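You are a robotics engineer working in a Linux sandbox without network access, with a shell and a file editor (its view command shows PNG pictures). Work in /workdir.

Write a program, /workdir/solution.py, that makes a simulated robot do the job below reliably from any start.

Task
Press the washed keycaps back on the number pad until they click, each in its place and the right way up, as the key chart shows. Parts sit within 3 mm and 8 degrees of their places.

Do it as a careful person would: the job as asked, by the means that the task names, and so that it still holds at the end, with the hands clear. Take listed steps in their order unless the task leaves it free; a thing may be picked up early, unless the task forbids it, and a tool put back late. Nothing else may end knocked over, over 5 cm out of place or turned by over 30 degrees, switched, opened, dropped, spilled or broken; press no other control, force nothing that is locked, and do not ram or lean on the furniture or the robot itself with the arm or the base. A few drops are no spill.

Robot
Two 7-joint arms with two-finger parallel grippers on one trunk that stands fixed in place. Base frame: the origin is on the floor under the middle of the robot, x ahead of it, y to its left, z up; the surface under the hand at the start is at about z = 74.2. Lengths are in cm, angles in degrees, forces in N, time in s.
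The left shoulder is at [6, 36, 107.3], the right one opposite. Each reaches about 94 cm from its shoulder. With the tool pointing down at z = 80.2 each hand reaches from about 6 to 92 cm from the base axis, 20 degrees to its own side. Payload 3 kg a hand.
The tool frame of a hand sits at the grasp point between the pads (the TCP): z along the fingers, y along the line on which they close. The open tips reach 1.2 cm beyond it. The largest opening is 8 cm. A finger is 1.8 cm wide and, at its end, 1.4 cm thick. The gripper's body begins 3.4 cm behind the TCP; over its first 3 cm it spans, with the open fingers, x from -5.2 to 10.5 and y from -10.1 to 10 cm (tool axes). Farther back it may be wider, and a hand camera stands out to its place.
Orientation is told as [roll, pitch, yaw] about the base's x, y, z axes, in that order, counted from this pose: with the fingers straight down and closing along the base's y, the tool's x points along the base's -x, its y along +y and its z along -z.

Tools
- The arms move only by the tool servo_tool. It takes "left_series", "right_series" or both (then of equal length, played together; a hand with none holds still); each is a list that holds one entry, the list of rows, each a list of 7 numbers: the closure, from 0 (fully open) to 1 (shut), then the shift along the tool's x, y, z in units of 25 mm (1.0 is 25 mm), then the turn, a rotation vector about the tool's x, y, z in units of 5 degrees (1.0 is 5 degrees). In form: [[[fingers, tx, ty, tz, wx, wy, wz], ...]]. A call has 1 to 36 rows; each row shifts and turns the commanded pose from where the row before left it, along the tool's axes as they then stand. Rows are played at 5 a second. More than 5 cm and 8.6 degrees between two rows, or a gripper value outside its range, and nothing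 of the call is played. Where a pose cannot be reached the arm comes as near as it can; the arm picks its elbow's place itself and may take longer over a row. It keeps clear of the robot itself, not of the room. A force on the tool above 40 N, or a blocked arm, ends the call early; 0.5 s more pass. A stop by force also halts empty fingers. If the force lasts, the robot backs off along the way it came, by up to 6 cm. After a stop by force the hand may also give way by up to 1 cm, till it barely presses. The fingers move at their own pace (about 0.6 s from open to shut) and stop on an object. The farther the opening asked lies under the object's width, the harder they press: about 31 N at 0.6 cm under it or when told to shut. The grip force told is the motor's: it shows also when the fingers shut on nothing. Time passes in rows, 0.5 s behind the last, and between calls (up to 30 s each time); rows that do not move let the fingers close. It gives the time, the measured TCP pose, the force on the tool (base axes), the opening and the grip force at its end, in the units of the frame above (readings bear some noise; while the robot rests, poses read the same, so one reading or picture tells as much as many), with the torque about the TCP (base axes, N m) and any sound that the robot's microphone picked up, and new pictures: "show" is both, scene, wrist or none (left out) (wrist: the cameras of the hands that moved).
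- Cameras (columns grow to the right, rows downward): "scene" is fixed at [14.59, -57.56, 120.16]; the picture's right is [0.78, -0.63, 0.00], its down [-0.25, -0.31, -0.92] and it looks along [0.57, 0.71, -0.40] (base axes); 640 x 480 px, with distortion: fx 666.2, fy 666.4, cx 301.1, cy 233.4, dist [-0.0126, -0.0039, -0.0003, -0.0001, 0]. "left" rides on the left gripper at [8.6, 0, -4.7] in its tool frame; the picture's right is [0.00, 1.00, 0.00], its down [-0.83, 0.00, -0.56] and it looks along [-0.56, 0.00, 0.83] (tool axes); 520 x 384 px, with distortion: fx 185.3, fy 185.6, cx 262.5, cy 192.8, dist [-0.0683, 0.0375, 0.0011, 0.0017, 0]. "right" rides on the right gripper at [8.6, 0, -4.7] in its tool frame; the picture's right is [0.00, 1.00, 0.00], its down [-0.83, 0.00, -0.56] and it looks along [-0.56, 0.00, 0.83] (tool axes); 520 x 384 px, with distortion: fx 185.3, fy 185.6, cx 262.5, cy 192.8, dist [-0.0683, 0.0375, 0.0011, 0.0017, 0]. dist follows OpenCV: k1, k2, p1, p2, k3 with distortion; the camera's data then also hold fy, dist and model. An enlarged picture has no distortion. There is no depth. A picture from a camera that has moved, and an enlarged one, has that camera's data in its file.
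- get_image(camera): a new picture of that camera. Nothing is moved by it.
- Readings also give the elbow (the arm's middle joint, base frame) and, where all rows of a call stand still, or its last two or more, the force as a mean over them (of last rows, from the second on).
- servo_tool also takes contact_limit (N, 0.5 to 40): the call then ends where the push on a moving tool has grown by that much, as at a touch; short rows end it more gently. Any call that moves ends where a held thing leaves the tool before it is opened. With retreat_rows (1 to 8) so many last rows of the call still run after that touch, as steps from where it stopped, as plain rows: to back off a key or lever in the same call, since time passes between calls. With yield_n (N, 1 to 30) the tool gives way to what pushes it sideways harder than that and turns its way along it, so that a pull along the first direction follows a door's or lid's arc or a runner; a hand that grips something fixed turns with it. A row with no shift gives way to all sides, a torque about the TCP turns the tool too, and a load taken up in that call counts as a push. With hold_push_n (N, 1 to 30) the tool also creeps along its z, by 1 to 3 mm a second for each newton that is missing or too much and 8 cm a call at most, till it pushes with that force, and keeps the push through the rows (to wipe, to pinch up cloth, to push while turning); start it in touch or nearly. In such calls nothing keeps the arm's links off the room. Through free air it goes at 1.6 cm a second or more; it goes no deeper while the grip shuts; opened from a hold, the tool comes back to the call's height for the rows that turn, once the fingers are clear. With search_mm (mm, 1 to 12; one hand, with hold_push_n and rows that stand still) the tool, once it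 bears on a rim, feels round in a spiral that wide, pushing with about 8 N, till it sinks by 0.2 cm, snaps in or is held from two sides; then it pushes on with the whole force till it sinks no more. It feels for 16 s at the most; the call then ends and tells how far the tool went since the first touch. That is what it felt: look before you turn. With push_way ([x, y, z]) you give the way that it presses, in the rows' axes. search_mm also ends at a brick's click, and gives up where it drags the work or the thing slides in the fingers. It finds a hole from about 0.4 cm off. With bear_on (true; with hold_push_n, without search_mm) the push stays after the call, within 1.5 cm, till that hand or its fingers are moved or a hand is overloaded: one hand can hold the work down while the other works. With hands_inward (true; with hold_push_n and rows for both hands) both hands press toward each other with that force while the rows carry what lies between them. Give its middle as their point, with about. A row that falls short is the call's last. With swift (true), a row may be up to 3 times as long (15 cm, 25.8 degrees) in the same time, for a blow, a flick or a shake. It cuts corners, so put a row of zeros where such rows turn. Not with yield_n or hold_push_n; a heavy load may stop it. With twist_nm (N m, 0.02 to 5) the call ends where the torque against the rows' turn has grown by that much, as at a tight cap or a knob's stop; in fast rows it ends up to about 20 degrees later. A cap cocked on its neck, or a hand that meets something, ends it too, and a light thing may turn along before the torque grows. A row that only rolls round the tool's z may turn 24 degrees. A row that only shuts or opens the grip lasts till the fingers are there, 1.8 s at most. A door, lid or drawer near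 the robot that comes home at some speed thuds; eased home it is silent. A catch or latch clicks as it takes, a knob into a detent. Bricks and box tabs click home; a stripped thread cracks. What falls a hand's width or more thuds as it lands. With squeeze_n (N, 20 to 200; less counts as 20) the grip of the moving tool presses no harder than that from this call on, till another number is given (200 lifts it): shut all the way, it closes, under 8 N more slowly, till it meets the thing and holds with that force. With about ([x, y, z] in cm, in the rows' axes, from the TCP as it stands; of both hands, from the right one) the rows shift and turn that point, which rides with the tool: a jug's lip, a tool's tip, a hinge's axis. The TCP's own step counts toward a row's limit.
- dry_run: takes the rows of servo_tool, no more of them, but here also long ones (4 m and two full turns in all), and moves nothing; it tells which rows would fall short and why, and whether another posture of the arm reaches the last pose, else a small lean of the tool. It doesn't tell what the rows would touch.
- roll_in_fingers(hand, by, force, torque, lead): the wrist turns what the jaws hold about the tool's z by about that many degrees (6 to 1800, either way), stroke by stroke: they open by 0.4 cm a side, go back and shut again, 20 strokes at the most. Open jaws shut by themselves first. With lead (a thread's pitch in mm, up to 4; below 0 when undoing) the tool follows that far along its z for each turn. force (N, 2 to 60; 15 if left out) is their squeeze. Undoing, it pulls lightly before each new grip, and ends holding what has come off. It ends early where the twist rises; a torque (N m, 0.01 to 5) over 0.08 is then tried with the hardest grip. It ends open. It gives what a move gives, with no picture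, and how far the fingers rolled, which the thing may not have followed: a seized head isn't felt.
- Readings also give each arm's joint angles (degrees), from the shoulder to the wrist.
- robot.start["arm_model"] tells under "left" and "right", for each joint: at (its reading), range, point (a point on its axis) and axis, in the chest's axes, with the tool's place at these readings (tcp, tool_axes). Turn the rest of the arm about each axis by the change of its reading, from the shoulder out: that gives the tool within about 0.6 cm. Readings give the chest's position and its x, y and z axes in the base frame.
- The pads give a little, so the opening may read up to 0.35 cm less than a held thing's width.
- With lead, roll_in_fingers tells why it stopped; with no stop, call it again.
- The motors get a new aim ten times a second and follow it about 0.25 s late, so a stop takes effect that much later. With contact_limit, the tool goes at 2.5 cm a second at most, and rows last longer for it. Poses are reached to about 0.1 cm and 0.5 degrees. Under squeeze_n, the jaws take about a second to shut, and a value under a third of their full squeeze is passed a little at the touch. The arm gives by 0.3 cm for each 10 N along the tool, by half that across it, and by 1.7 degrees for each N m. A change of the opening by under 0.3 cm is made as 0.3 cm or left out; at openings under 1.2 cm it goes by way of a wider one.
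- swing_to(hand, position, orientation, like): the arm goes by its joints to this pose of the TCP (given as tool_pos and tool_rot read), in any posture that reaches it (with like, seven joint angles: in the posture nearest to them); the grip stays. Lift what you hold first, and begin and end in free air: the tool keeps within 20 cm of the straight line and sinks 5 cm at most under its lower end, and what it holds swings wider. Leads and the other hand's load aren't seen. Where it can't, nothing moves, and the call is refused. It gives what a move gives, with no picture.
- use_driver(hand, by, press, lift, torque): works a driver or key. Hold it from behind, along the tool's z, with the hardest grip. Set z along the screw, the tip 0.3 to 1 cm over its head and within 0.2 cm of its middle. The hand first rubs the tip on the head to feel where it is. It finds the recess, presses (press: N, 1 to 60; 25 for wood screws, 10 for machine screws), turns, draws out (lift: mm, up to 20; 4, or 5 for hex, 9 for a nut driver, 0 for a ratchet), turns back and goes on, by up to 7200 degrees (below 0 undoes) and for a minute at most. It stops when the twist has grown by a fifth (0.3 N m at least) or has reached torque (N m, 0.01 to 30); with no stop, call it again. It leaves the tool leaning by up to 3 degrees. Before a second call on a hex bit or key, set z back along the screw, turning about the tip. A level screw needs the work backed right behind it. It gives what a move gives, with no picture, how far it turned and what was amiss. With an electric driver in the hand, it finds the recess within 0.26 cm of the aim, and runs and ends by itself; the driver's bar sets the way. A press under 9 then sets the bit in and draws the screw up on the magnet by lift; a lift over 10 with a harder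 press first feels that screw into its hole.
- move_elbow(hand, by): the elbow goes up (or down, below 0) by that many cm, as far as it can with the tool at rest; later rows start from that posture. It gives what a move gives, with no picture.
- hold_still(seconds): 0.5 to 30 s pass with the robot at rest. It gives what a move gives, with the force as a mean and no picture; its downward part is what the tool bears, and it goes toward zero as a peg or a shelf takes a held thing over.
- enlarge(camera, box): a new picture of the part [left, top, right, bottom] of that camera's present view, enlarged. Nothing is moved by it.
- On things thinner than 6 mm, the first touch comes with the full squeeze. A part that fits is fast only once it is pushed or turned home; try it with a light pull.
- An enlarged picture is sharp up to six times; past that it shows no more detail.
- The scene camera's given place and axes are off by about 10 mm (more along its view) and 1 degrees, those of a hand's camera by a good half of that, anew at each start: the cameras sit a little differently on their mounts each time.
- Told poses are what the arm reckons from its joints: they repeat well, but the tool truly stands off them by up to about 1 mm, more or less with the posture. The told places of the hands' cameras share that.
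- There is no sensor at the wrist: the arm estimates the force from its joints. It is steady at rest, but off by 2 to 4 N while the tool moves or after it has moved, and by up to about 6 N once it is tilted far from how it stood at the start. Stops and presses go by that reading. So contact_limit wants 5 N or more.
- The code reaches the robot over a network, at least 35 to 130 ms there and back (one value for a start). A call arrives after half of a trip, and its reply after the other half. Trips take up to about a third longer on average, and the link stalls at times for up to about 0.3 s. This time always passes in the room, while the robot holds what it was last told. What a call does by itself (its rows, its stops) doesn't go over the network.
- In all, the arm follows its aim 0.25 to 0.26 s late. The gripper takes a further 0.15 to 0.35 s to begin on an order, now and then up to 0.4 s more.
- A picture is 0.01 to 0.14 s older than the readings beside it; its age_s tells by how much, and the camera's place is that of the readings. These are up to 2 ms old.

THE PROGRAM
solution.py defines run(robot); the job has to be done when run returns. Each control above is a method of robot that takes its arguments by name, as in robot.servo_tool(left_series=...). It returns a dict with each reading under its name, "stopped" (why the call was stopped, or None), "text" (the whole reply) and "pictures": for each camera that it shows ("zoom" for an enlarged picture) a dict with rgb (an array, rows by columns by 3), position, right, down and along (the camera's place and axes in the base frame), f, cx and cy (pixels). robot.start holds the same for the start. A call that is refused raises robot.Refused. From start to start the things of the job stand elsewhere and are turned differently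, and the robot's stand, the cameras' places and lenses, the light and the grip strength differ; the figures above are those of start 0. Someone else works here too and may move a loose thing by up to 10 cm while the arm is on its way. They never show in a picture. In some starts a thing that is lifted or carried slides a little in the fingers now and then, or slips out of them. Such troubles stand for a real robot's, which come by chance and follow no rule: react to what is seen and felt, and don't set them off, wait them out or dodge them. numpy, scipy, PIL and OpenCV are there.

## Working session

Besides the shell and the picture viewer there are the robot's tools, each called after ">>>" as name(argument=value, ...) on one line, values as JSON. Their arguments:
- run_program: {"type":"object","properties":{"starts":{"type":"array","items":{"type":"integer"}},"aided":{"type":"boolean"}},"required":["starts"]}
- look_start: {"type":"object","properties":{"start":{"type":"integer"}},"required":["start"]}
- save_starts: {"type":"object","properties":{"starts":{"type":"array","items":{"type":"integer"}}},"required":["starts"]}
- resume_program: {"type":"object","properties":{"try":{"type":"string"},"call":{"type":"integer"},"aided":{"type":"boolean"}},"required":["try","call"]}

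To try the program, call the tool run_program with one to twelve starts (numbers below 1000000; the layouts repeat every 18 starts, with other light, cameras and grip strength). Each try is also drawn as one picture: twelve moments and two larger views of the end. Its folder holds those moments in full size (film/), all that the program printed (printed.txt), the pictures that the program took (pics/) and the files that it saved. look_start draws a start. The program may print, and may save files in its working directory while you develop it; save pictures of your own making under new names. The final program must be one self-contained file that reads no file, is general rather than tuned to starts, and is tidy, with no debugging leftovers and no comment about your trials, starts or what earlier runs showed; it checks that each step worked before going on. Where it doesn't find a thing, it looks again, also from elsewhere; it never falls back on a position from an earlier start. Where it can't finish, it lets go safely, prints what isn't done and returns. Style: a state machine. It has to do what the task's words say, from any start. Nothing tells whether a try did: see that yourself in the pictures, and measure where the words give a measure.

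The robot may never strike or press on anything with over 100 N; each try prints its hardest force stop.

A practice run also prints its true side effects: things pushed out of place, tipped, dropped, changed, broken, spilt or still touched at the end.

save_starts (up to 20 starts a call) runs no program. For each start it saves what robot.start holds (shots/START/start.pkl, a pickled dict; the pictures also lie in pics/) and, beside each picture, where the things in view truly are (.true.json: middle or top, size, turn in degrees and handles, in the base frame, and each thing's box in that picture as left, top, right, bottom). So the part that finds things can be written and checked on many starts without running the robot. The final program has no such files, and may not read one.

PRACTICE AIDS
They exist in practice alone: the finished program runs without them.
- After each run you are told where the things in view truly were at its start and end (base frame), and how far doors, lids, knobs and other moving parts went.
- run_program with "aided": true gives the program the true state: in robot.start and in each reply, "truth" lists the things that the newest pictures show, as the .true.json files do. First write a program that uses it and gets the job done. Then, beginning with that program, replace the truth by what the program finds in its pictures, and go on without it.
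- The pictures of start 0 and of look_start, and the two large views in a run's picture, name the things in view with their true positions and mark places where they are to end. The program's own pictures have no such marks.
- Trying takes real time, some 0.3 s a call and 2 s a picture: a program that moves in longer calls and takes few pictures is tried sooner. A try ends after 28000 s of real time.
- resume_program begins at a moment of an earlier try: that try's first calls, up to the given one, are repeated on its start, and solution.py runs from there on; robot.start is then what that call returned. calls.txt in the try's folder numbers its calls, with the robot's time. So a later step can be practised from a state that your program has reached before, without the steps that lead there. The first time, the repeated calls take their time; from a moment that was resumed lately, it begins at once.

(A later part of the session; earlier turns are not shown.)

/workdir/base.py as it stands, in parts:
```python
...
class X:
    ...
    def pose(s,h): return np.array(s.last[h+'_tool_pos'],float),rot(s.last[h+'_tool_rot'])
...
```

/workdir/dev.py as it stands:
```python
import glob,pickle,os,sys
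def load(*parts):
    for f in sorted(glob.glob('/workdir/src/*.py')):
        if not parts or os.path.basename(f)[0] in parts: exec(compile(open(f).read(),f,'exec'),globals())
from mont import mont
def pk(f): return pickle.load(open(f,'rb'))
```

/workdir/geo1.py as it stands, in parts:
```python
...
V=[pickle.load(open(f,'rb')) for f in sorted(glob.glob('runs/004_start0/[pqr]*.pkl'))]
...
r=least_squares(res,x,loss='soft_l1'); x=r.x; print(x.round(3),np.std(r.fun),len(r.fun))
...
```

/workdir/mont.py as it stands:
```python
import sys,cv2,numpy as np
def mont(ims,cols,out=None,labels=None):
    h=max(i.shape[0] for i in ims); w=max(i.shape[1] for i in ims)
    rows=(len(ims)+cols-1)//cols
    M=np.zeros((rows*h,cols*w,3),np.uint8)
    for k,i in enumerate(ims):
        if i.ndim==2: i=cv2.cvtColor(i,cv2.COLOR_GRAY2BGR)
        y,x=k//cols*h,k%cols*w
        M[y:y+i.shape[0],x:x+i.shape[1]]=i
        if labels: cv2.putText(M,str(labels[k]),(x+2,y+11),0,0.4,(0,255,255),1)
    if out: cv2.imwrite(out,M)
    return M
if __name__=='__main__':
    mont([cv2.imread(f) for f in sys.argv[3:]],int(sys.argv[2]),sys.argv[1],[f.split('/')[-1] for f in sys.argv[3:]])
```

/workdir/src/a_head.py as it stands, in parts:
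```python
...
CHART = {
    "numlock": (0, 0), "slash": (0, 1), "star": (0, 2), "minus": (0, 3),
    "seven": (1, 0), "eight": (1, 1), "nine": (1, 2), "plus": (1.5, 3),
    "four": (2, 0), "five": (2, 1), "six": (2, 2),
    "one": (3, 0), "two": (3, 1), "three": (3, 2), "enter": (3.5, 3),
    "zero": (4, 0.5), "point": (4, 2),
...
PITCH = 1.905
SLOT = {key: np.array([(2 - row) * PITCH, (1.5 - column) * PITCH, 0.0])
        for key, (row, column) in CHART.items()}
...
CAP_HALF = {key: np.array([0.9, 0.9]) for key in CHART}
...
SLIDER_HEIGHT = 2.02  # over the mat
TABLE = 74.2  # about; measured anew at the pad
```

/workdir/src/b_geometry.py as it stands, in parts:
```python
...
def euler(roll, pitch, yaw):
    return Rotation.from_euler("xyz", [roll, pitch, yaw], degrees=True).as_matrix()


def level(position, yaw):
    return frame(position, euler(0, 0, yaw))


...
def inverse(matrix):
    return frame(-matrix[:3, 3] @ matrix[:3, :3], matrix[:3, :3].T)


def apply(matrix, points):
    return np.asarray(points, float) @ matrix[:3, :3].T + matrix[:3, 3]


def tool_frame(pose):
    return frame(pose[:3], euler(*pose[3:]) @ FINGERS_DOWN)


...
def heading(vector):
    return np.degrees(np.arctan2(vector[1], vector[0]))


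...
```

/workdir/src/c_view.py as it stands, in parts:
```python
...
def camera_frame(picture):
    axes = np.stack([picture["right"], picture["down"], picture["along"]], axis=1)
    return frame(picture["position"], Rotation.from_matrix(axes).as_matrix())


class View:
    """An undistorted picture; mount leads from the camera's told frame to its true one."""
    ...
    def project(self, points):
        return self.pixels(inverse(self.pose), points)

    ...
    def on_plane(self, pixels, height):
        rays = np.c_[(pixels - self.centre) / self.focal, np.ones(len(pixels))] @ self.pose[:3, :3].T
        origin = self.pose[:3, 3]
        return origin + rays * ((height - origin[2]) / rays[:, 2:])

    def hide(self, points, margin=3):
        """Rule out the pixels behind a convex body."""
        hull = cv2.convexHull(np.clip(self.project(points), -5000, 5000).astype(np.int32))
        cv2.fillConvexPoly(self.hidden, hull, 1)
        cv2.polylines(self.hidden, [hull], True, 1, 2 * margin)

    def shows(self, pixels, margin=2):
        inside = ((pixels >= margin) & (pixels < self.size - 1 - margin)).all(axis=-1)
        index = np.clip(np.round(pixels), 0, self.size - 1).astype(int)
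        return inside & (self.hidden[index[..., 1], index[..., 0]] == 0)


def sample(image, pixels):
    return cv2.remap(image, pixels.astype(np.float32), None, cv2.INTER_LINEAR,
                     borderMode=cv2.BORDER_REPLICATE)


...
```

View /workdir/v/a.png

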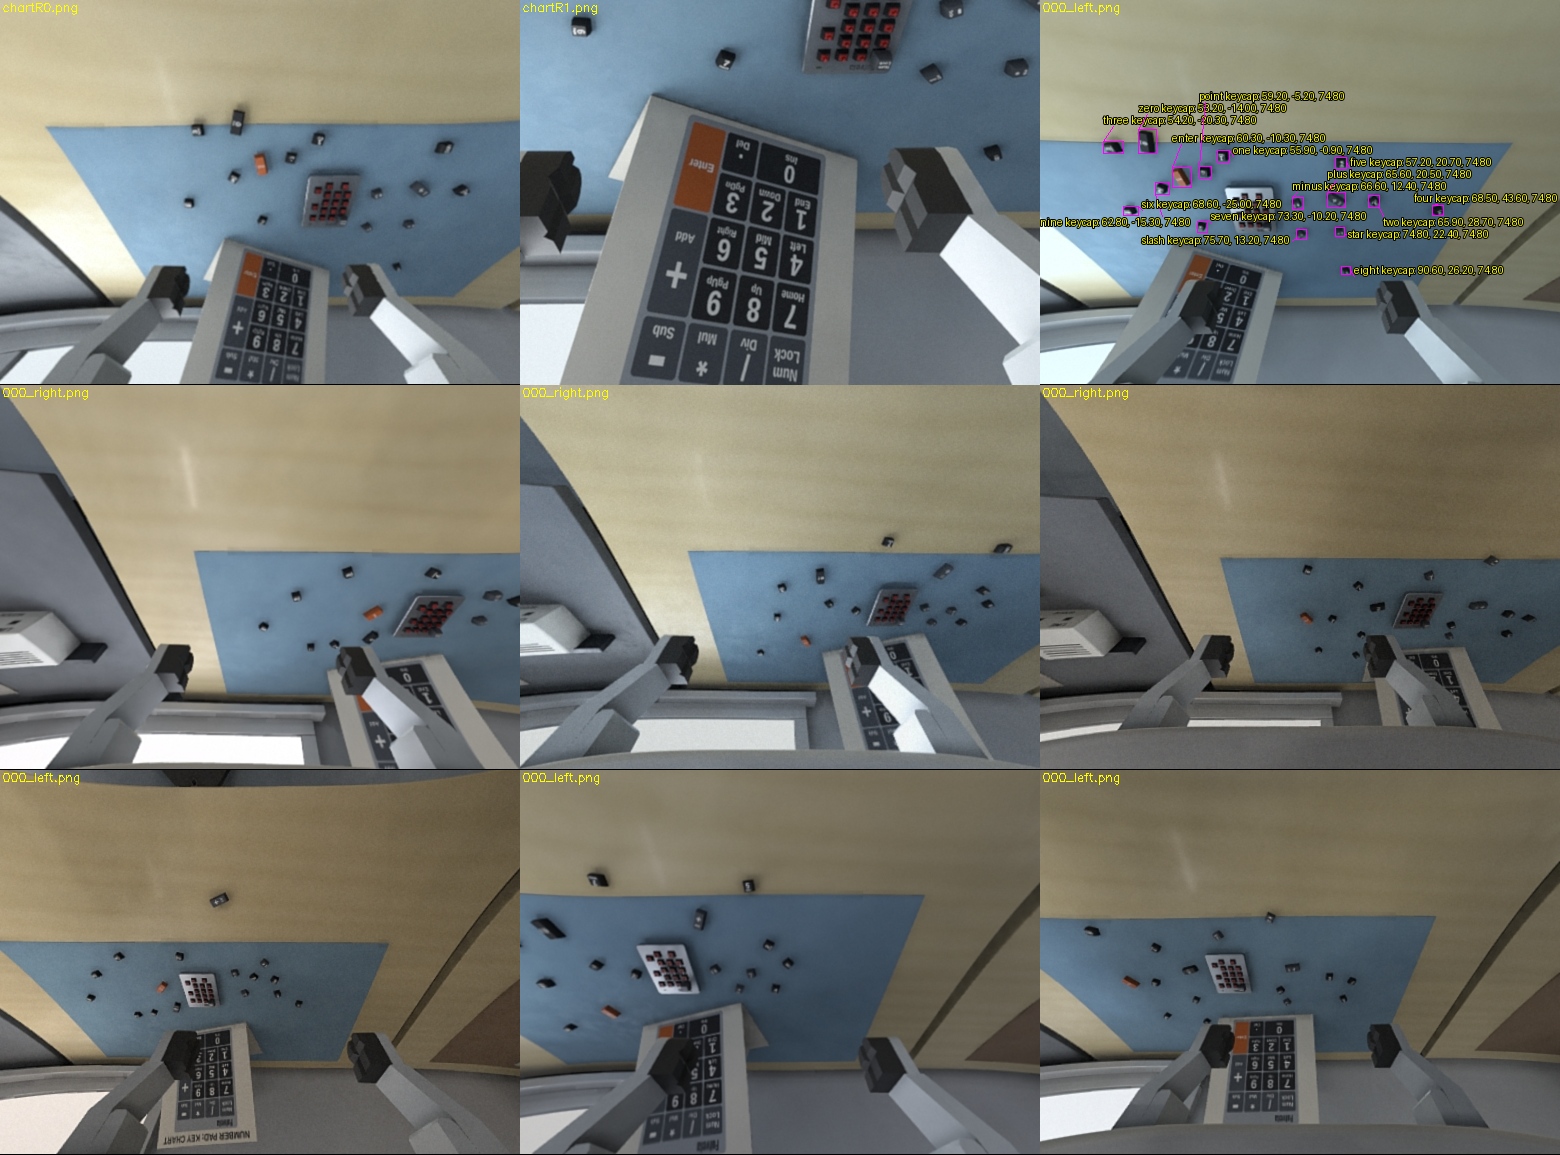

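```bash
cd /workdir && cat > ch1.py <<'E'
import dev; dev.load('a','b','c'); from dev import *
np.set_printoptions(suppress=True,linewidth=200,precision=3)
M=pk('mounts0.pkl')
def undist(p):
    p=dict(p)
    if 'dist' in p:
        K=np.array([[p['f'],0,p['cx']],[0,p.get('fy',p['f']),p['cy']],[0,0,1]]); K2=K.copy(); K2[1,1]=K2[0,0]
        p['rgb']=cv2.undistort(p['rgb'],K,np.array(p['dist']),None,K2)
    return p
if __name__=='__main__':
    ims=[]
    for n in 'chartR0','chartR1':
        p=pk(f'runs/009_start0/{n}.pkl'); print({k:v for k,v in p.items() if k not in('rgb','read','truth')})
        v=View(undist(p),M['right'][0])
        im=cv2.resize(v.rgb.astype(np.uint8)[...,::-1],None,fx=2,fy=2,interpolation=cv2.INTER_CUBIC); ims.append(im)
    mont(ims,1,'v/a.png')
E
python3 ch1.py
```

```text
{'position': array([ 46.49, -10.02, 104.64]), 'right': array([-0.001,  1.   , -0.004]), 'down': array([0.826, 0.003, 0.564]), 'along': array([ 0.564, -0.002, -0.826]), 'f': 185.3, 'cx': 262.5, 'cy': 192.8, 'fy': 185.6, 'dist': array([-0.068,  0.037,  0.001,  0.002,  0.   ]), 'model': 'radial', 'age_s': 0.035, 'hand': 'right'}
{'position': array([ 46.43, -10.06, 104.65]), 'right': array([-0.001,  1.   , -0.003]), 'down': array([0.826, 0.002, 0.564]), 'along': array([ 0.564, -0.002, -0.826]), 'f': 360.4, 'cx': 205.4, 'cy': 6.0, 'age_s': 0.032, 'hand': 'right'}
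```

View /workdir/v/a.png

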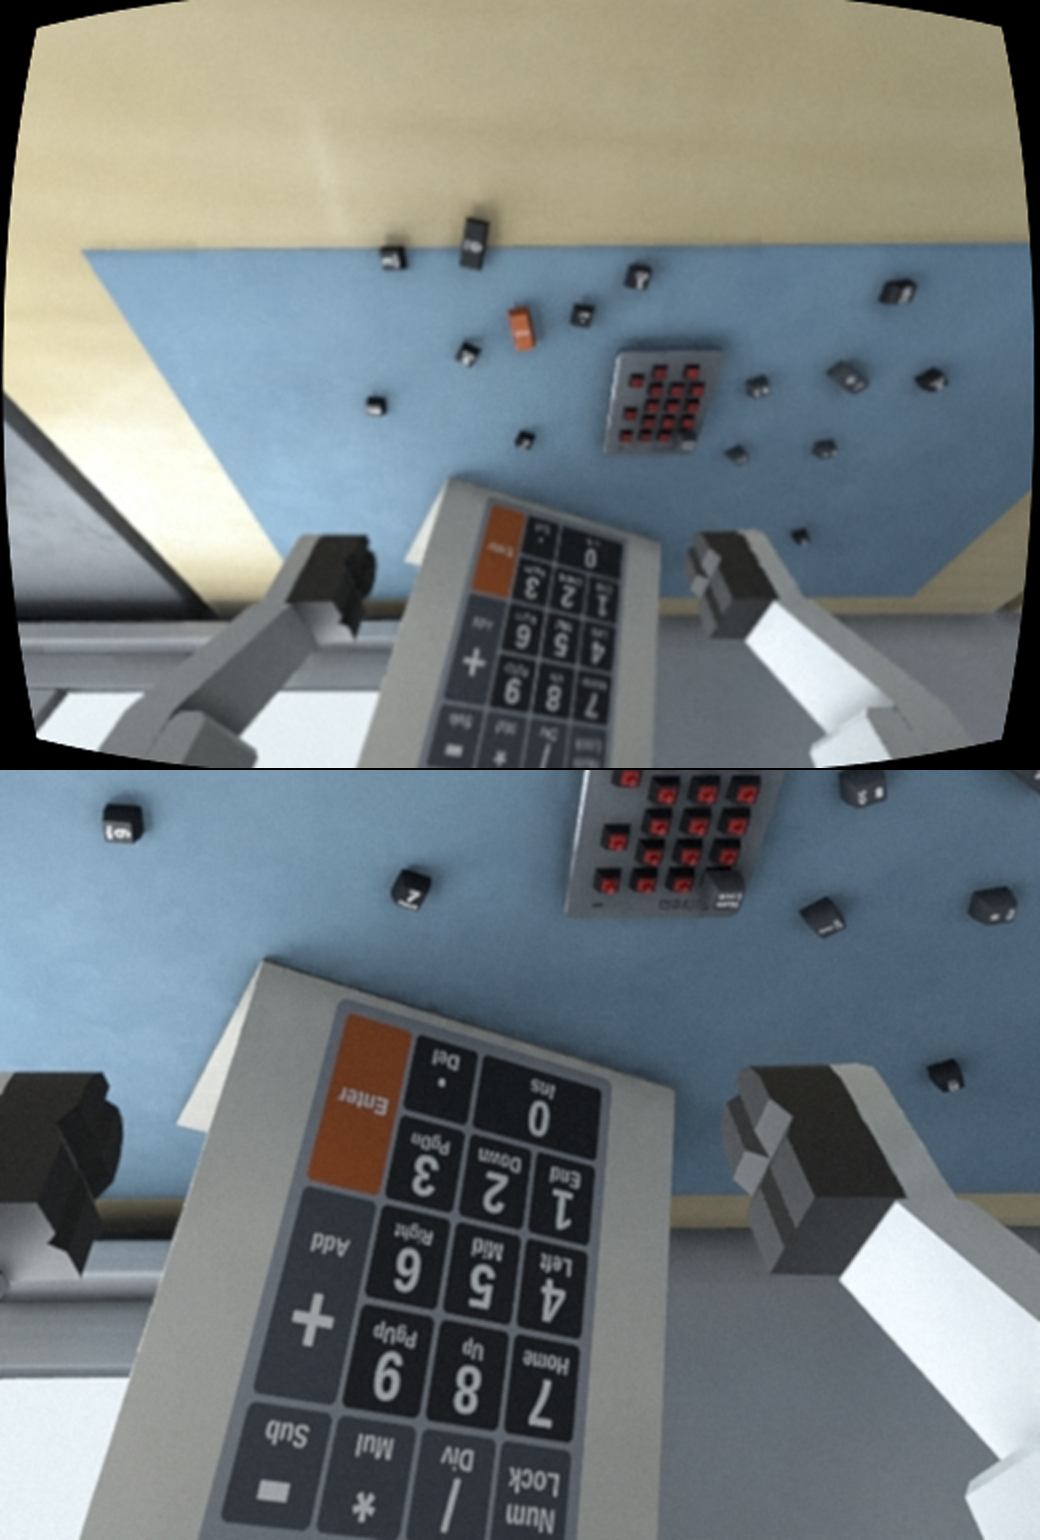

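```bash
cd /workdir && cat > ch2.py <<'E'
from ch1 import *
v=View(pk('runs/009_start0/chartR1.pkl'),M['right'][0])
px=lambda x,y: np.array([[x/2-.25,(y-770)/2-.25]])
A=v.on_plane(px(264,962),74.4)[0]; B=v.on_plane(px(674,1089),74.4)[0]; C=v.on_plane(px(178,1124),74.2)[0]
print(A,B,np.linalg.norm(B-A),C,np.linalg.norm(C-A))
u=(B-A)/np.linalg.norm(B-A); n=np.array([u[1],-u[0],0]); print(heading(n))
for P,q in((A,px(80,1539)),(B,px(659,1539))):
    o=v.pose[:3,3]; r=v.on_plane(q,0)[0]-o; t=((P-o)@u)/(r@u); Q=o+t*r-P; print(Q@n,Q[2],np.degrees(np.arctan2(Q@n,Q[2])))
for lean in (25,):
    up=n*np.sin(np.radians(lean))+[0,0,np.cos(np.radians(lean))]
    a,b=np.meshgrid(np.arange(13,-13,-.04),np.arange(36,-2,-.04))
    P=(A+B)/2+a[...,None]*u+b[...,None]*up
    ims=[sample(v.rgb,v.project(P)).astype(np.uint8)[...,::-1]]
    s=pk('shots/0/start.pkl')['pictures']
    for c,m in(('left',M['left'][0]),('scene',np.eye(4))):
        w=View(undist(s[c]),m); ims.append(sample(w.rgb,w.project(P)).astype(np.uint8)[...,::-1])
mont(ims,3,'v/a.png')
E
python3 ch2.py
```

```text
[ 79.36  -19.245  74.4  ] [92.452  7.819 74.4  ] 30.06479874233492 [ 96.766 -27.817  74.2  ] 19.40313138430607
-25.81500238375605
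13.125506387826537 22.215818347007954 30.575360288753938
11.373174566060126 20.24548031937016 29.325693512241315
```

View /workdir/v/a.png

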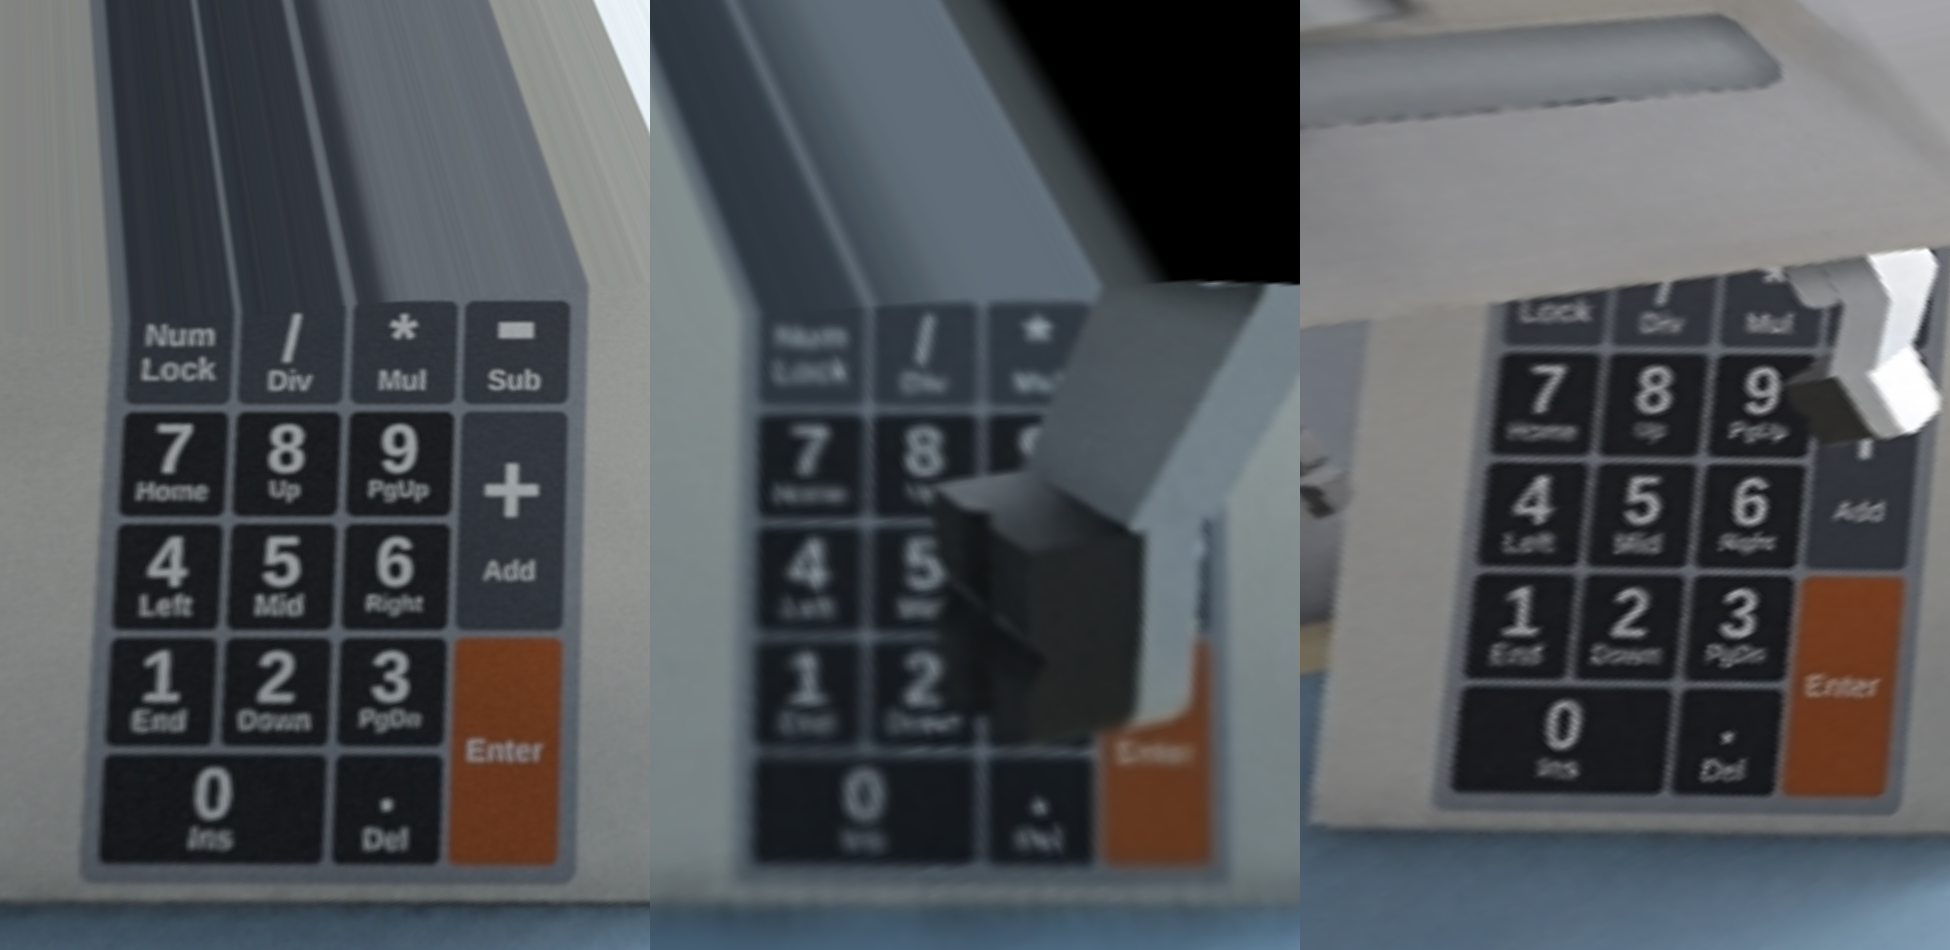

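```bash
cd /workdir && sed -i 's/for lean in (25,)/for lean in (30,)/; s/np.arange(13,-13,-.04),np.arange(36,-2,-.04)/np.arange(16,-16,-.05),np.arange(40,-2,-.05)/' ch2.py && cat >> ch2.py <<'E'
im=ims[0].copy()
g=im.astype(float).mean(2)
# column / row profile of gaps
for b in (6.3,15.5):
    r=int((40-b)/.05); prof=g[r-3:r+3].mean(0); 
    print(b,[round(16-i*.05,2) for i in range(3,len(prof)-3) if prof[i]==prof[i-3:i+4].max() and prof[i]>prof[max(i-8,0):i+9].min()+20])
for a in (8.7,-.6):
    c=int((16-a)/.05); prof=g[:,c-1:c+2].mean(1)
    print(a,[round(40-i*.05,2) for i in range(3,len(prof)-3) if prof[i]==prof[i-3:i+4].max() and prof[i]>prof[max(i-8,0):i+9].min()+20])
E
python3 ch2.py
```

```text
[ 79.36  -19.245  74.4  ] [92.452  7.819 74.4  ] 30.06479874233492 [ 96.766 -27.817  74.2  ] 19.40313138430607
-25.81500238375605
13.125506387826537 22.215818347007954 30.575360288753938
11.373174566060126 20.24548031937016 29.325693512241315
6.3 [14.75, 10.2, 9.45, 4.7, 0.0, -4.7, -5.65, -7.2, -10.25, -15.55]
15.5 [10.2, 4.7, 0.05, -4.65, -6.95, -9.45, -10.35]
8.7 [20.05, 15.3, 10.65, 5.95, 1.2, 1.15, 0.35]
-0.6 [20.05, 15.35, 10.65, 5.95, 1.2, 1.15, 0.35]
```

View /workdir/v/a.png

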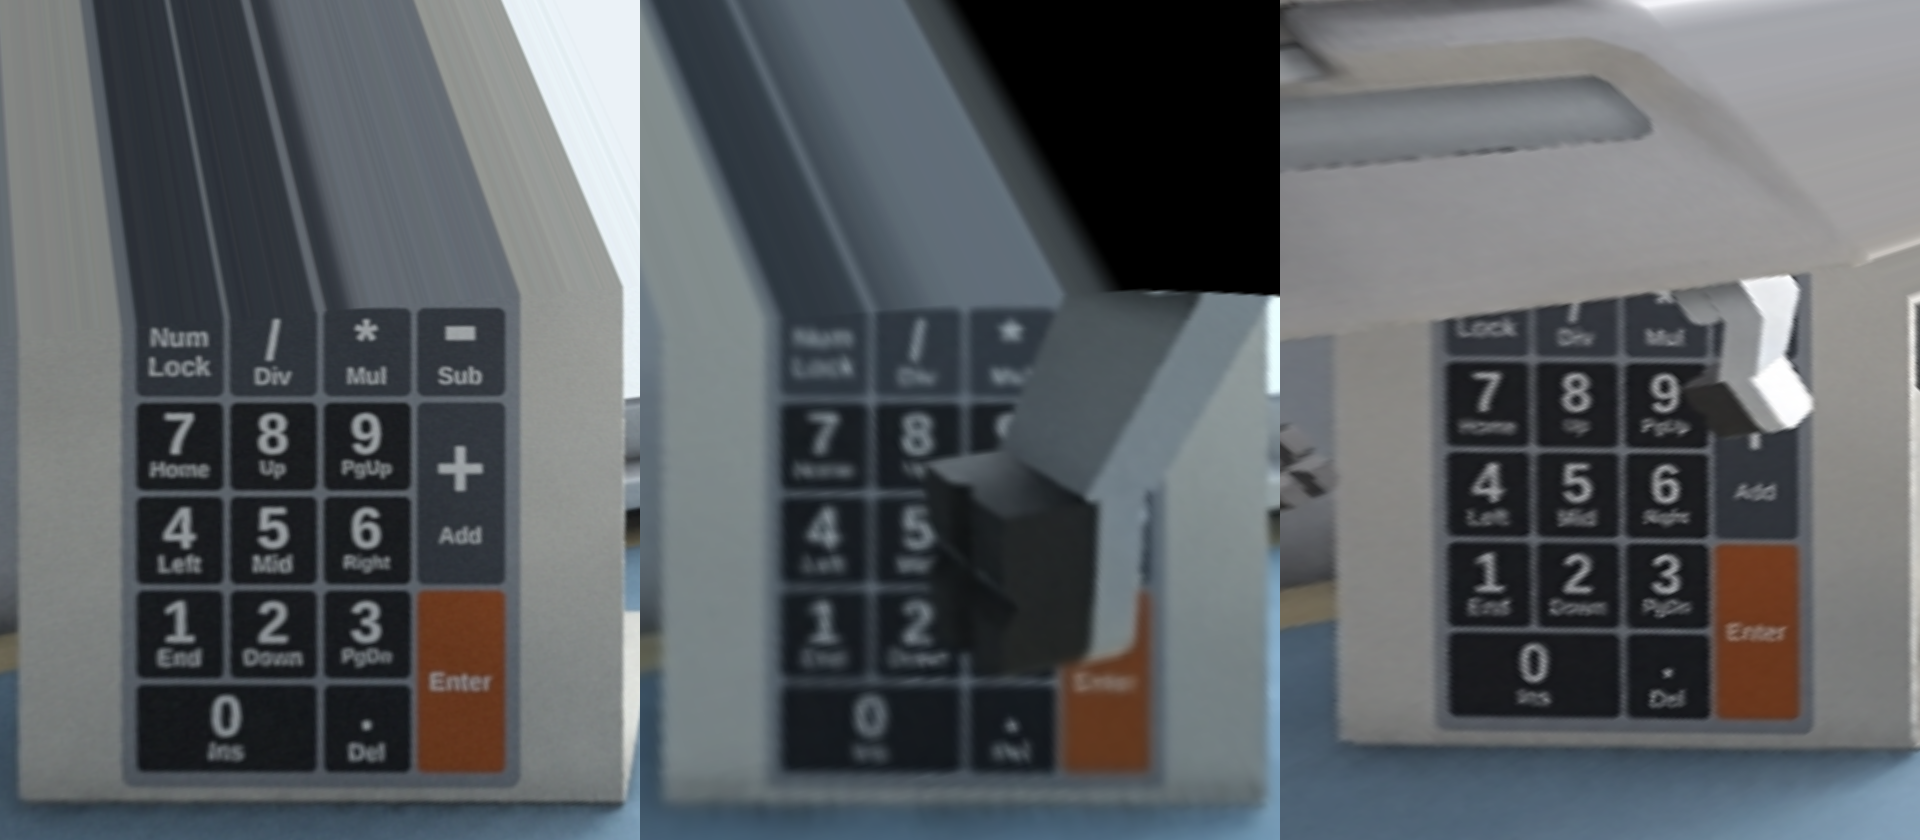

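```bash
cd /workdir && cat > ch3.py <<'E'
from ch1 import *
for L in range(18):
    s=pk(f'shots/{L}/start.pkl'); o=[]
    for h in 'left','right':
        p=s['pictures'][h]; T=tool_frame(np.r_[s[h+'_tool_pos'],s[h+'_tool_rot']]); c=inverse(T)@camera_frame(p)
        o+=[p['rgb'].shape[:2],round(p['f']),c[:3,3].round(1),round(np.degrees(np.arctan2(-c[0,2],c[2,2])),1),np.round(np.r_[s[h+'_tool_pos'],s[h+'_tool_rot']]).astype(int)]
    print(L,*o,s['chest position'],s['chest axes'][0])
E
python3 ch3.py
```

```text
0 (384, 520) 185 [ 8.7  0.  -4.7] 34.3 [ 52  13 102   0   0   0] (384, 520) 185 [ 8.5 -0.1 -4.6] 34.3 [ 55 -30 104   0   0   0] [0.01, 0.01, 107.28] [1.0, 0.0, 0.0]
1 (384, 520) 185 [ 8.7  0.  -4.7] 34.2 [ 49  18 103   0   0   0] (384, 520) 185 [ 8.5 -0.1 -4.6] 34.2 [ 57 -32 102   0   0   0] [-0.0, -0.01, 107.3] [1.0, 0.0004, 0.0]
2 (384, 520) 185 [ 8.6  0.  -4.7] 34.1 [ 60  19 100   0   0   0] (384, 520) 185 [ 8.5 -0.1 -4.6] 34.1 [ 52 -36 101   0   0   0] [-0.01, 0.01, 107.3] [1.0, 0.0, 0.0]
3 (384, 520) 185 [ 8.6  0.  -4.7] 34.3 [64 27 99  0  0  0] (384, 520) 185 [ 8.5 -0.1 -4.6] 34.3 [ 51 -27 103   0   0   0] [-0.02, -0.01, 107.3] [1.0, 0.0, 0.0]
4 (384, 520) 185 [ 8.6  0.  -4.7] 34.1 [ 52  31 109   0   0   0] (384, 520) 185 [ 8.5 -0.1 -4.6] 34.2 [ 58 -22  99   0   0   0] [-0.0, -0.0, 107.3] [1.0, 0.0, 0.0]
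5 (384, 520) 185 [ 8.7  0.  -4.7] 34.2 [ 51  20 106   0   0   0] (384, 520) 185 [ 8.5 -0.1 -4.6] 34.2 [ 60 -26 100   0   0   0] [0.0, -0.0, 107.3] [1.0, 0.0004, 0.0]
6 (384, 520) 185 [ 8.7  0.  -4.7] 34.2 [ 57  31 108   0   0   0] (384, 520) 185 [ 8.5 -0.1 -4.6] 34.2 [ 59 -28 106   0   0   0] [0.0, 0.02, 107.31] [1.0, 0.0, 0.0]
7 (384, 520) 185 [ 8.6  0.1 -4.8] 34.2 [ 59  29 103   0   0   0] (384, 520) 185 [ 8.5 -0.1 -4.6] 34.3 [ 65 -26 100   0   0   0] [0.01, 0.02, 107.3] [1.0, 0.0004, 0.0]
8 (384, 520) 185 [ 8.6  0.  -4.8] 34.2 [ 59  14 109   0   0   0] (384, 520) 185 [ 8.5 -0.1 -4.6] 34.2 [ 55 -31 109   0   0   0] [-0.01, -0.0, 107.3] [1.0, 0.0, 0.0]
9 (384, 520) 185 [ 8.7  0.  -4.7] 34.2 [ 67  13 104   0   0   0] (384, 520) 185 [ 8.5 -0.1 -4.6] 34.2 [ 58 -32 100   0   0   0] [-0.01, 0.01, 107.3] [1.0, 0.0, 0.0]
10 (384, 520) 185 [ 8.6  0.  -4.7] 34.2 [ 59  31 102   0   0   0] (384, 520) 185 [ 8.5 -0.1 -4.6] 34.2 [ 50 -21 104   0   0   0] [-0.01, 0.01, 107.31] [1.0, 0.0004, 0.0]
11 (384, 520) 185 [ 8.7  0.  -4.7] 34.2 [ 58  26 100   0   0   0] (384, 520) 185 [ 8.5 -0.1 -4.6] 34.1 [ 51 -21 109   0   0   0] [-0.01, 0.01, 107.3] [1.0, 0.0004, 0.0]
12 (384, 520) 185 [ 8.6  0.  -4.7] 34.2 [ 60  17 107   0   0   0] (384, 520) 185 [ 8.5 -0.1 -4.6] 34.2 [ 57 -26 106   0   0   0] [-0.01, 0.0, 107.29] [1.0, 0.0004, 0.0]
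13 (384, 520) 185 [ 8.6  0.1 -4.7] 34.3 [ 49  17 107   0   0   0] (384, 520) 185 [ 8.5 -0.1 -4.6] 34.3 [ 44 -32 104   0   0   0] [-0.0, -0.02, 107.3] [1.0, 0.0004, 0.0]
14 (384, 520) 185 [ 8.7  0.1 -4.7] 34.2 [ 58  22 106   0   0   0] (384, 520) 185 [ 8.5 -0.1 -4.6] 34.2 [ 61 -25  98   0   0   0] [0.01, 0.0, 107.31] [1.0, 0.0004, 0.0]
15 (384, 520) 185 [ 8.6  0.  -4.8] 34.2 [ 58  31 102   0   0   0] (384, 520) 185 [ 8.5 -0.1 -4.6] 34.3 [ 62 -21 102   0   0   0] [0.01, 0.01, 107.31] [1.0, 0.0, 0.0]
16 (384, 520) 185 [ 8.7  0.  -4.7] 34.2 [ 57  22 101   0   0   0] (384, 520) 185 [ 8.8 -0.1 -4.4] 34.2 [ 53 -31 108   0   0   0] [-0.02, 0.0, 107.32] [1.0, 0.0, 0.0]
17 (384, 520) 185 [ 8.7  0.  -4.8] 34.2 [ 58  16 106   0   0   0] (384, 520) 185 [ 8.5 -0.1 -4.6] 34.2 [ 46 -23 107   0   0   0] [-0.01, 0.01, 107.3] [1.0, 0.0, 0.0]
```

```bash
cd /workdir && cat > src/d_find.py <<'E'


# ---------------------------------------------------------------- finding things on the table

MAP_STEP = 0.25
MAP = np.stack(np.meshgrid(np.arange(30, 112, MAP_STEP), np.arange(-62, 66, MAP_STEP), indexing="ij"), axis=2)


def map_of(view, image, height):
    """A picture laid onto a level plane, and where it shows that plane."""
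    pixels = view.project(np.dstack([MAP, np.full(MAP.shape[:2], height)]))
    return sample(image, pixels), view.shows(pixels)


def spot_pad(view):
    """Where most of the sliders' red is: (how much, its place)."""
    red, green, blue = view.rgb.transpose(2, 0, 1)
    redness = np.clip((red - green - 2 * np.abs(green - blue)) / (red + 20), 0, 1)
    plan, shown = map_of(view, redness, TABLE + SLIDER_HEIGHT)
    amount = cv2.GaussianBlur(plan * shown, (0, 0), 2.5 / MAP_STEP)
    best = np.unravel_index(amount.argmax(), amount.shape)
    return float(amount[best]), np.r_[MAP[best], TABLE + SLIDER_HEIGHT]


def board_pattern():
    """Points on the chart's board in the axes of its stand, with their lightness and orange."""
    up, left = (each.ravel() for each in np.meshgrid(np.arange(0.4, 25, 0.94), np.arange(-14.1, 14.2, 0.94)))
    middle = np.c_[up - BOARD_GRID_MIDDLE, left] * PITCH / BOARD_PITCH
    looks = np.tile([1.0, 0.0], (len(up), 1))
    looks[(np.abs(middle) < [2.6 * PITCH, 2.12 * PITCH]).all(axis=1), 0] = 0.5
    for key in CHART:
        looks[(np.abs(middle - SLOT[key][:2]) < CAP_HALF[key] - 0.03).all(axis=1)] = (
            (0.5, 1.0) if key == "enter" else (0.0, 0.0))
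    lean = np.radians(BOARD_LEAN)
    return np.c_[up * np.sin(lean), left, up * np.cos(lean) + 0.2], looks


def find_chart(views, pad):
    """The stand's frame (its origin under the middle of the board's lower edge) and the match."""
    points, looks = board_pattern()
    images = []
    for view in views:
        light = np.log(cv2.GaussianBlur(view.rgb, (0, 0), 1.2) + 12)
        images.append(np.dstack([light.mean(axis=2), 0.7 * np.clip(light[..., 0] - light[..., 2] - 0.4, 0, 2)]))

    def matches(places, yaw, every):
        total = 0
        for view, image in zip(views, images):
            pixels = view.project(places[:, None] + points[::every] @ euler(0, 0, yaw).T)
            total = total + correlation(sample(image, pixels), looks[::every], view.shows(pixels), 0.5)
        return total / len(views)

    place, yaw = np.r_[pad[:2, 3] + [22, 0], TABLE], 0.0
    for reach, step, turn, turn_step, every in ((24, 2, 48, 8, 7), (3, 0.75, 9, 3, 2), (0.8, 0.2, 3, 1, 1)):
        shifts = np.arange(-reach, reach + step / 2, step)
        places = place + np.array(list(itertools.product(shifts, shifts, [0])))
        yaws = yaw + np.arange(-turn, turn + 1, turn_step)
        scores = np.array([matches(places, each, every) for each in yaws])
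        best = np.unravel_index(scores.argmax(), scores.shape)
        place, yaw = places[best[1]], yaws[best[0]]
    return level(place, yaw), float(scores[best])


def correlation(values, pattern, shown, least_shown):
    """Of each row of values (rows, points, channels) with the pattern, over the points shown."""
    weight = shown[..., None].astype(np.float32)
    count = np.maximum(weight.sum(axis=1, keepdims=True), 1)
    values, pattern = ((each - (each * weight).sum(axis=1, keepdims=True) / count) * weight
                       for each in (values, pattern))
    norm = np.sqrt((values ** 2).sum(axis=(1, 2)) * (pattern ** 2).sum(axis=(1, 2))) + 1e-6
    return (values * pattern).sum(axis=(1, 2)) / norm * np.minimum(shown.mean(axis=1) / least_shown, 1)
E
python3 - <<'E'
import re
s=open('/workdir/src/a_head.py').read()
s=s.replace("TABLE = 74.2","BOARD_LEAN, BOARD_PITCH, BOARD_GRID_MIDDLE = 30.0, 4.7, 13.0\nSTAND = ((0, -15, 0), (0, 15, 0), (20, -15, 0), (20, 15, 0), (16, -15, 27), (16, 15, 27))\nTABLE = 74.2")
open('/workdir/src/a_head.py','w').write(s)
E
cat > lay1.py <<'E'
import dev,time; dev.load('a','b','c','d'); from dev import *
from ch1 import undist
np.set_printoptions(suppress=True,linewidth=200,precision=2)
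TR=pk('truth.pkl'); out={}; ims=[]
def finger(side,op):
    g=op/2
    return np.array([[x*w,side*(g+y),z] for x in(-1,1) for w,y,z in((.9,0,1.2),(.9,1.4,1.2),(1.0,0,-1),(1.0,1.6,-1),(1.3,1.5,-3.4),(1.3,3.5,-3.4))])
for L in range(18):
    s=pk(f'shots/{L}/start.pkl'); V=[]
    for h in 'left','right':
        v=View(undist(s['pictures'][h]),np.eye(4)); T=tool_frame(np.r_[s[h+'_tool_pos'],s[h+'_tool_rot']])
        for sd in(-1,1): v.hide(apply(T,finger(sd,8)),12)
        v.hidden[-30:]=1; v.hidden[v.rgb.sum(2)==0]=1; V.append(v)
    P=[spot_pad(v) for v in V]; p=max(P,key=lambda a:a[0])[1]; t=time.time()
    c,q=find_chart(V,level(p,0))
    caps=np.array([t_['centre'] for t_ in TR[L].values()]); loc=apply(inverse(c),caps)
    d=np.hypot(np.maximum(-loc[:,0],0),np.maximum(np.abs(loc[:,1])-15,0))
    print(L,[(round(a,3),b[:2]) for a,b in P],'chart',c[:2,3],round(heading(c[:,0])),round(q,2),'pad in chart',apply(inverse(c),p)[:2],'near caps',[tuple(loc[i,:2].round(0)) for i in np.argsort(d)[:3]],round(time.time()-t,1))
    out[L]=dict(pad=p,chart=c)
    im=V[0].rgb.astype(np.uint8)[...,::-1].copy(); im[V[0].hidden>0]//=2
    q=V[0].project(apply(c,np.array(STAND))).astype(int)
    for a,b in((0,1),(0,2),(1,3),(0,4),(1,5),(4,5)): cv2.line(im,tuple(q[a]),tuple(q[b]),(0,255,0),1)
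    ims.append(im[100:,40:480])
pickle.dump(out,open('lay.pkl','wb')); mont(ims,4,'v/a.png',list(range(18)))
E
python3 lay1.py | sed 's/np.float64//g; s/array//g'
```

```text
0 [(0.031, ([70.5,  3. ])), (0.101, ([67.75,  3.25]))] chart [81.  -5.6] -19 0.53 pad in chart [-15.41   4.05] near caps [((-6.0), (-7.0)), ((-5.0), (-22.0)), ((-11.0), (16.0))] 0.5
1 [(0.025, ([ 71.75, -17.  ])), (0.11, ([68.25,  2.5 ]))] chart [84.45  6.3 ] 10 0.69 pad in chart [-16.61  -0.93] near caps [((-6.0), (4.0)), ((-8.0), (19.0)), ((-10.0), (9.0))] 0.5
2 [(0.063, ([67.75, -1.25])), (0.121, ([67.5, -3. ]))] chart [81.5  10.45] -4 0.72 pad in chart [-13.03 -14.39] near caps [((-0.0), (-19.0)), ((-6.0), (-1.0)), ((-6.0), (-5.0))] 0.4
3 [(0.066, ([67. ,  7.5])), (0.111, ([68.5,  9. ]))] chart [72.5  24.35] 37 0.26 pad in chart [-12.43  -9.85] near caps [((4.0), (-6.0)), ((16.0), (6.0)), ((3.0), (3.0))] 0.4
4 [(0.075, ([78.25, 15.  ])), (0.133, ([78.5 , 13.75]))] chart [97.45 11.35] 14 0.42 pad in chart [-17.81   6.91] near caps [((-12.0), (-13.0)), ((-13.0), (-5.0)), ((-13.0), (-19.0))] 0.5
5 [(0.02, ([ 75.5, -13. ])), (0.07, ([73.25,  7.5 ]))] chart [92.05 -0.9 ] -5 0.46 pad in chart [-19.46   6.73] near caps [((-7.0), (-7.0)), ((-8.0), (21.0)), ((-13.0), (-16.0))] 0.4
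6 [(0.016, ([ 70.75, -17.75])), (0.053, ([71.25,  7.25]))] chart [88.75 -4.65] 28 0.38 pad in chart [-9.86 18.72] near caps [((3.0), (17.0)), ((7.0), (28.0)), ((0.0), (28.0))] 0.4
7 [(0.04, ([67.  , 13.75])), (0.078, ([69.5, 13. ]))] chart [80.95 25.55] 8 0.59 pad in chart [-13.09 -10.83] near caps [((-4.0), (1.0)), ((-6.0), (5.0)), ((-7.0), (12.0))] 0.4
8 [(0.029, ([67.75,  4.75])), (0.118, ([66.75,  2.  ]))] chart [88.  8.] -15 0.63 pad in chart [-18.97 -11.3 ] near caps [((-2.0), (19.0)), ((-7.0), (-9.0)), ((-8.0), (-3.0))] 0.4
9 [(0.051, ([66.5 , -1.75])), (0.094, ([68.75, -1.75]))] chart [86. -1.] -16 0.5 pad in chart [-16.38  -5.48] near caps [((-6.0), (-18.0)), ((-7.0), (3.0)), ((-13.0), (-21.0))] 0.4
10 [(0.027, ([ 86.25, -12.5 ])), (0.069, ([72.75,  7.  ]))] chart [89.5   6.65] 17 0.4 pad in chart [-15.92   5.23] near caps [((-6.0), (18.0)), ((-8.0), (-18.0)), ((-3.0), (25.0))] 0.4
11 [(0.036, ([67.75, 13.75])), (0.135, ([68., 13.]))] chart [87.25  9.4 ] 5 0.52 pad in chart [-18.86   5.26] near caps [((-2.0), (-18.0)), ((-6.0), (-10.0)), ((-8.0), (3.0))] 0.4
12 [(0.036, ([68.  ,  4.25])), (0.074, ([68.75,  3.25]))] chart [86.55 -1.6 ] -13 0.73 pad in chart [-18.43   0.72] near caps [((-11.0), (-10.0)), ((-10.0), (-20.0)), ((-10.0), (-29.0))] 0.5
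13 [(0.044, ([68.  , -0.75])), (0.121, ([68.25, -3.75]))] chart [75.75  4.8 ] 4 0.31 pad in chart [-8.08 -8.01] near caps [((4.0), (7.0)), ((-1.0), (6.0)), ((1.0), (-20.0))] 0.4
14 [(0.026, ([71.75,  8.75])), (0.065, ([72.5,  9. ]))] chart [92.2   1.55] 2 0.5 pad in chart [-19.43   8.13] near caps [((-4.0), (12.0)), ((-5.0), (7.0)), ((-8.0), (-7.0))] 0.4
15 [(0.051, ([67.  , 13.75])), (0.146, ([67.75, 12.25]))] chart [85.2   8.05] -4 0.58 pad in chart [-17.7    2.97] near caps [((-7.0), (-1.0)), ((-8.0), (-6.0)), ((-7.0), (20.0))] 0.5
16 [(0.053, ([67.,  4.])), (0.037, ([66.5,  1.5]))] chart [86.8 -2. ] 3 0.46 pad in chart [-19.46   7.03] near caps [((-4.0), (2.0)), ((-7.0), (-5.0)), ((-8.0), (17.0))] 0.5
17 [(0.051, ([67.75,  3.5 ])), (0.088, ([68.25,  2.5 ]))] chart [84.45 -9.85] -1 0.72 pad in chart [-16.41  12.07] near caps [((-5.0), (3.0)), ((-9.0), (-11.0)), ((-10.0), (21.0))] 0.4
```

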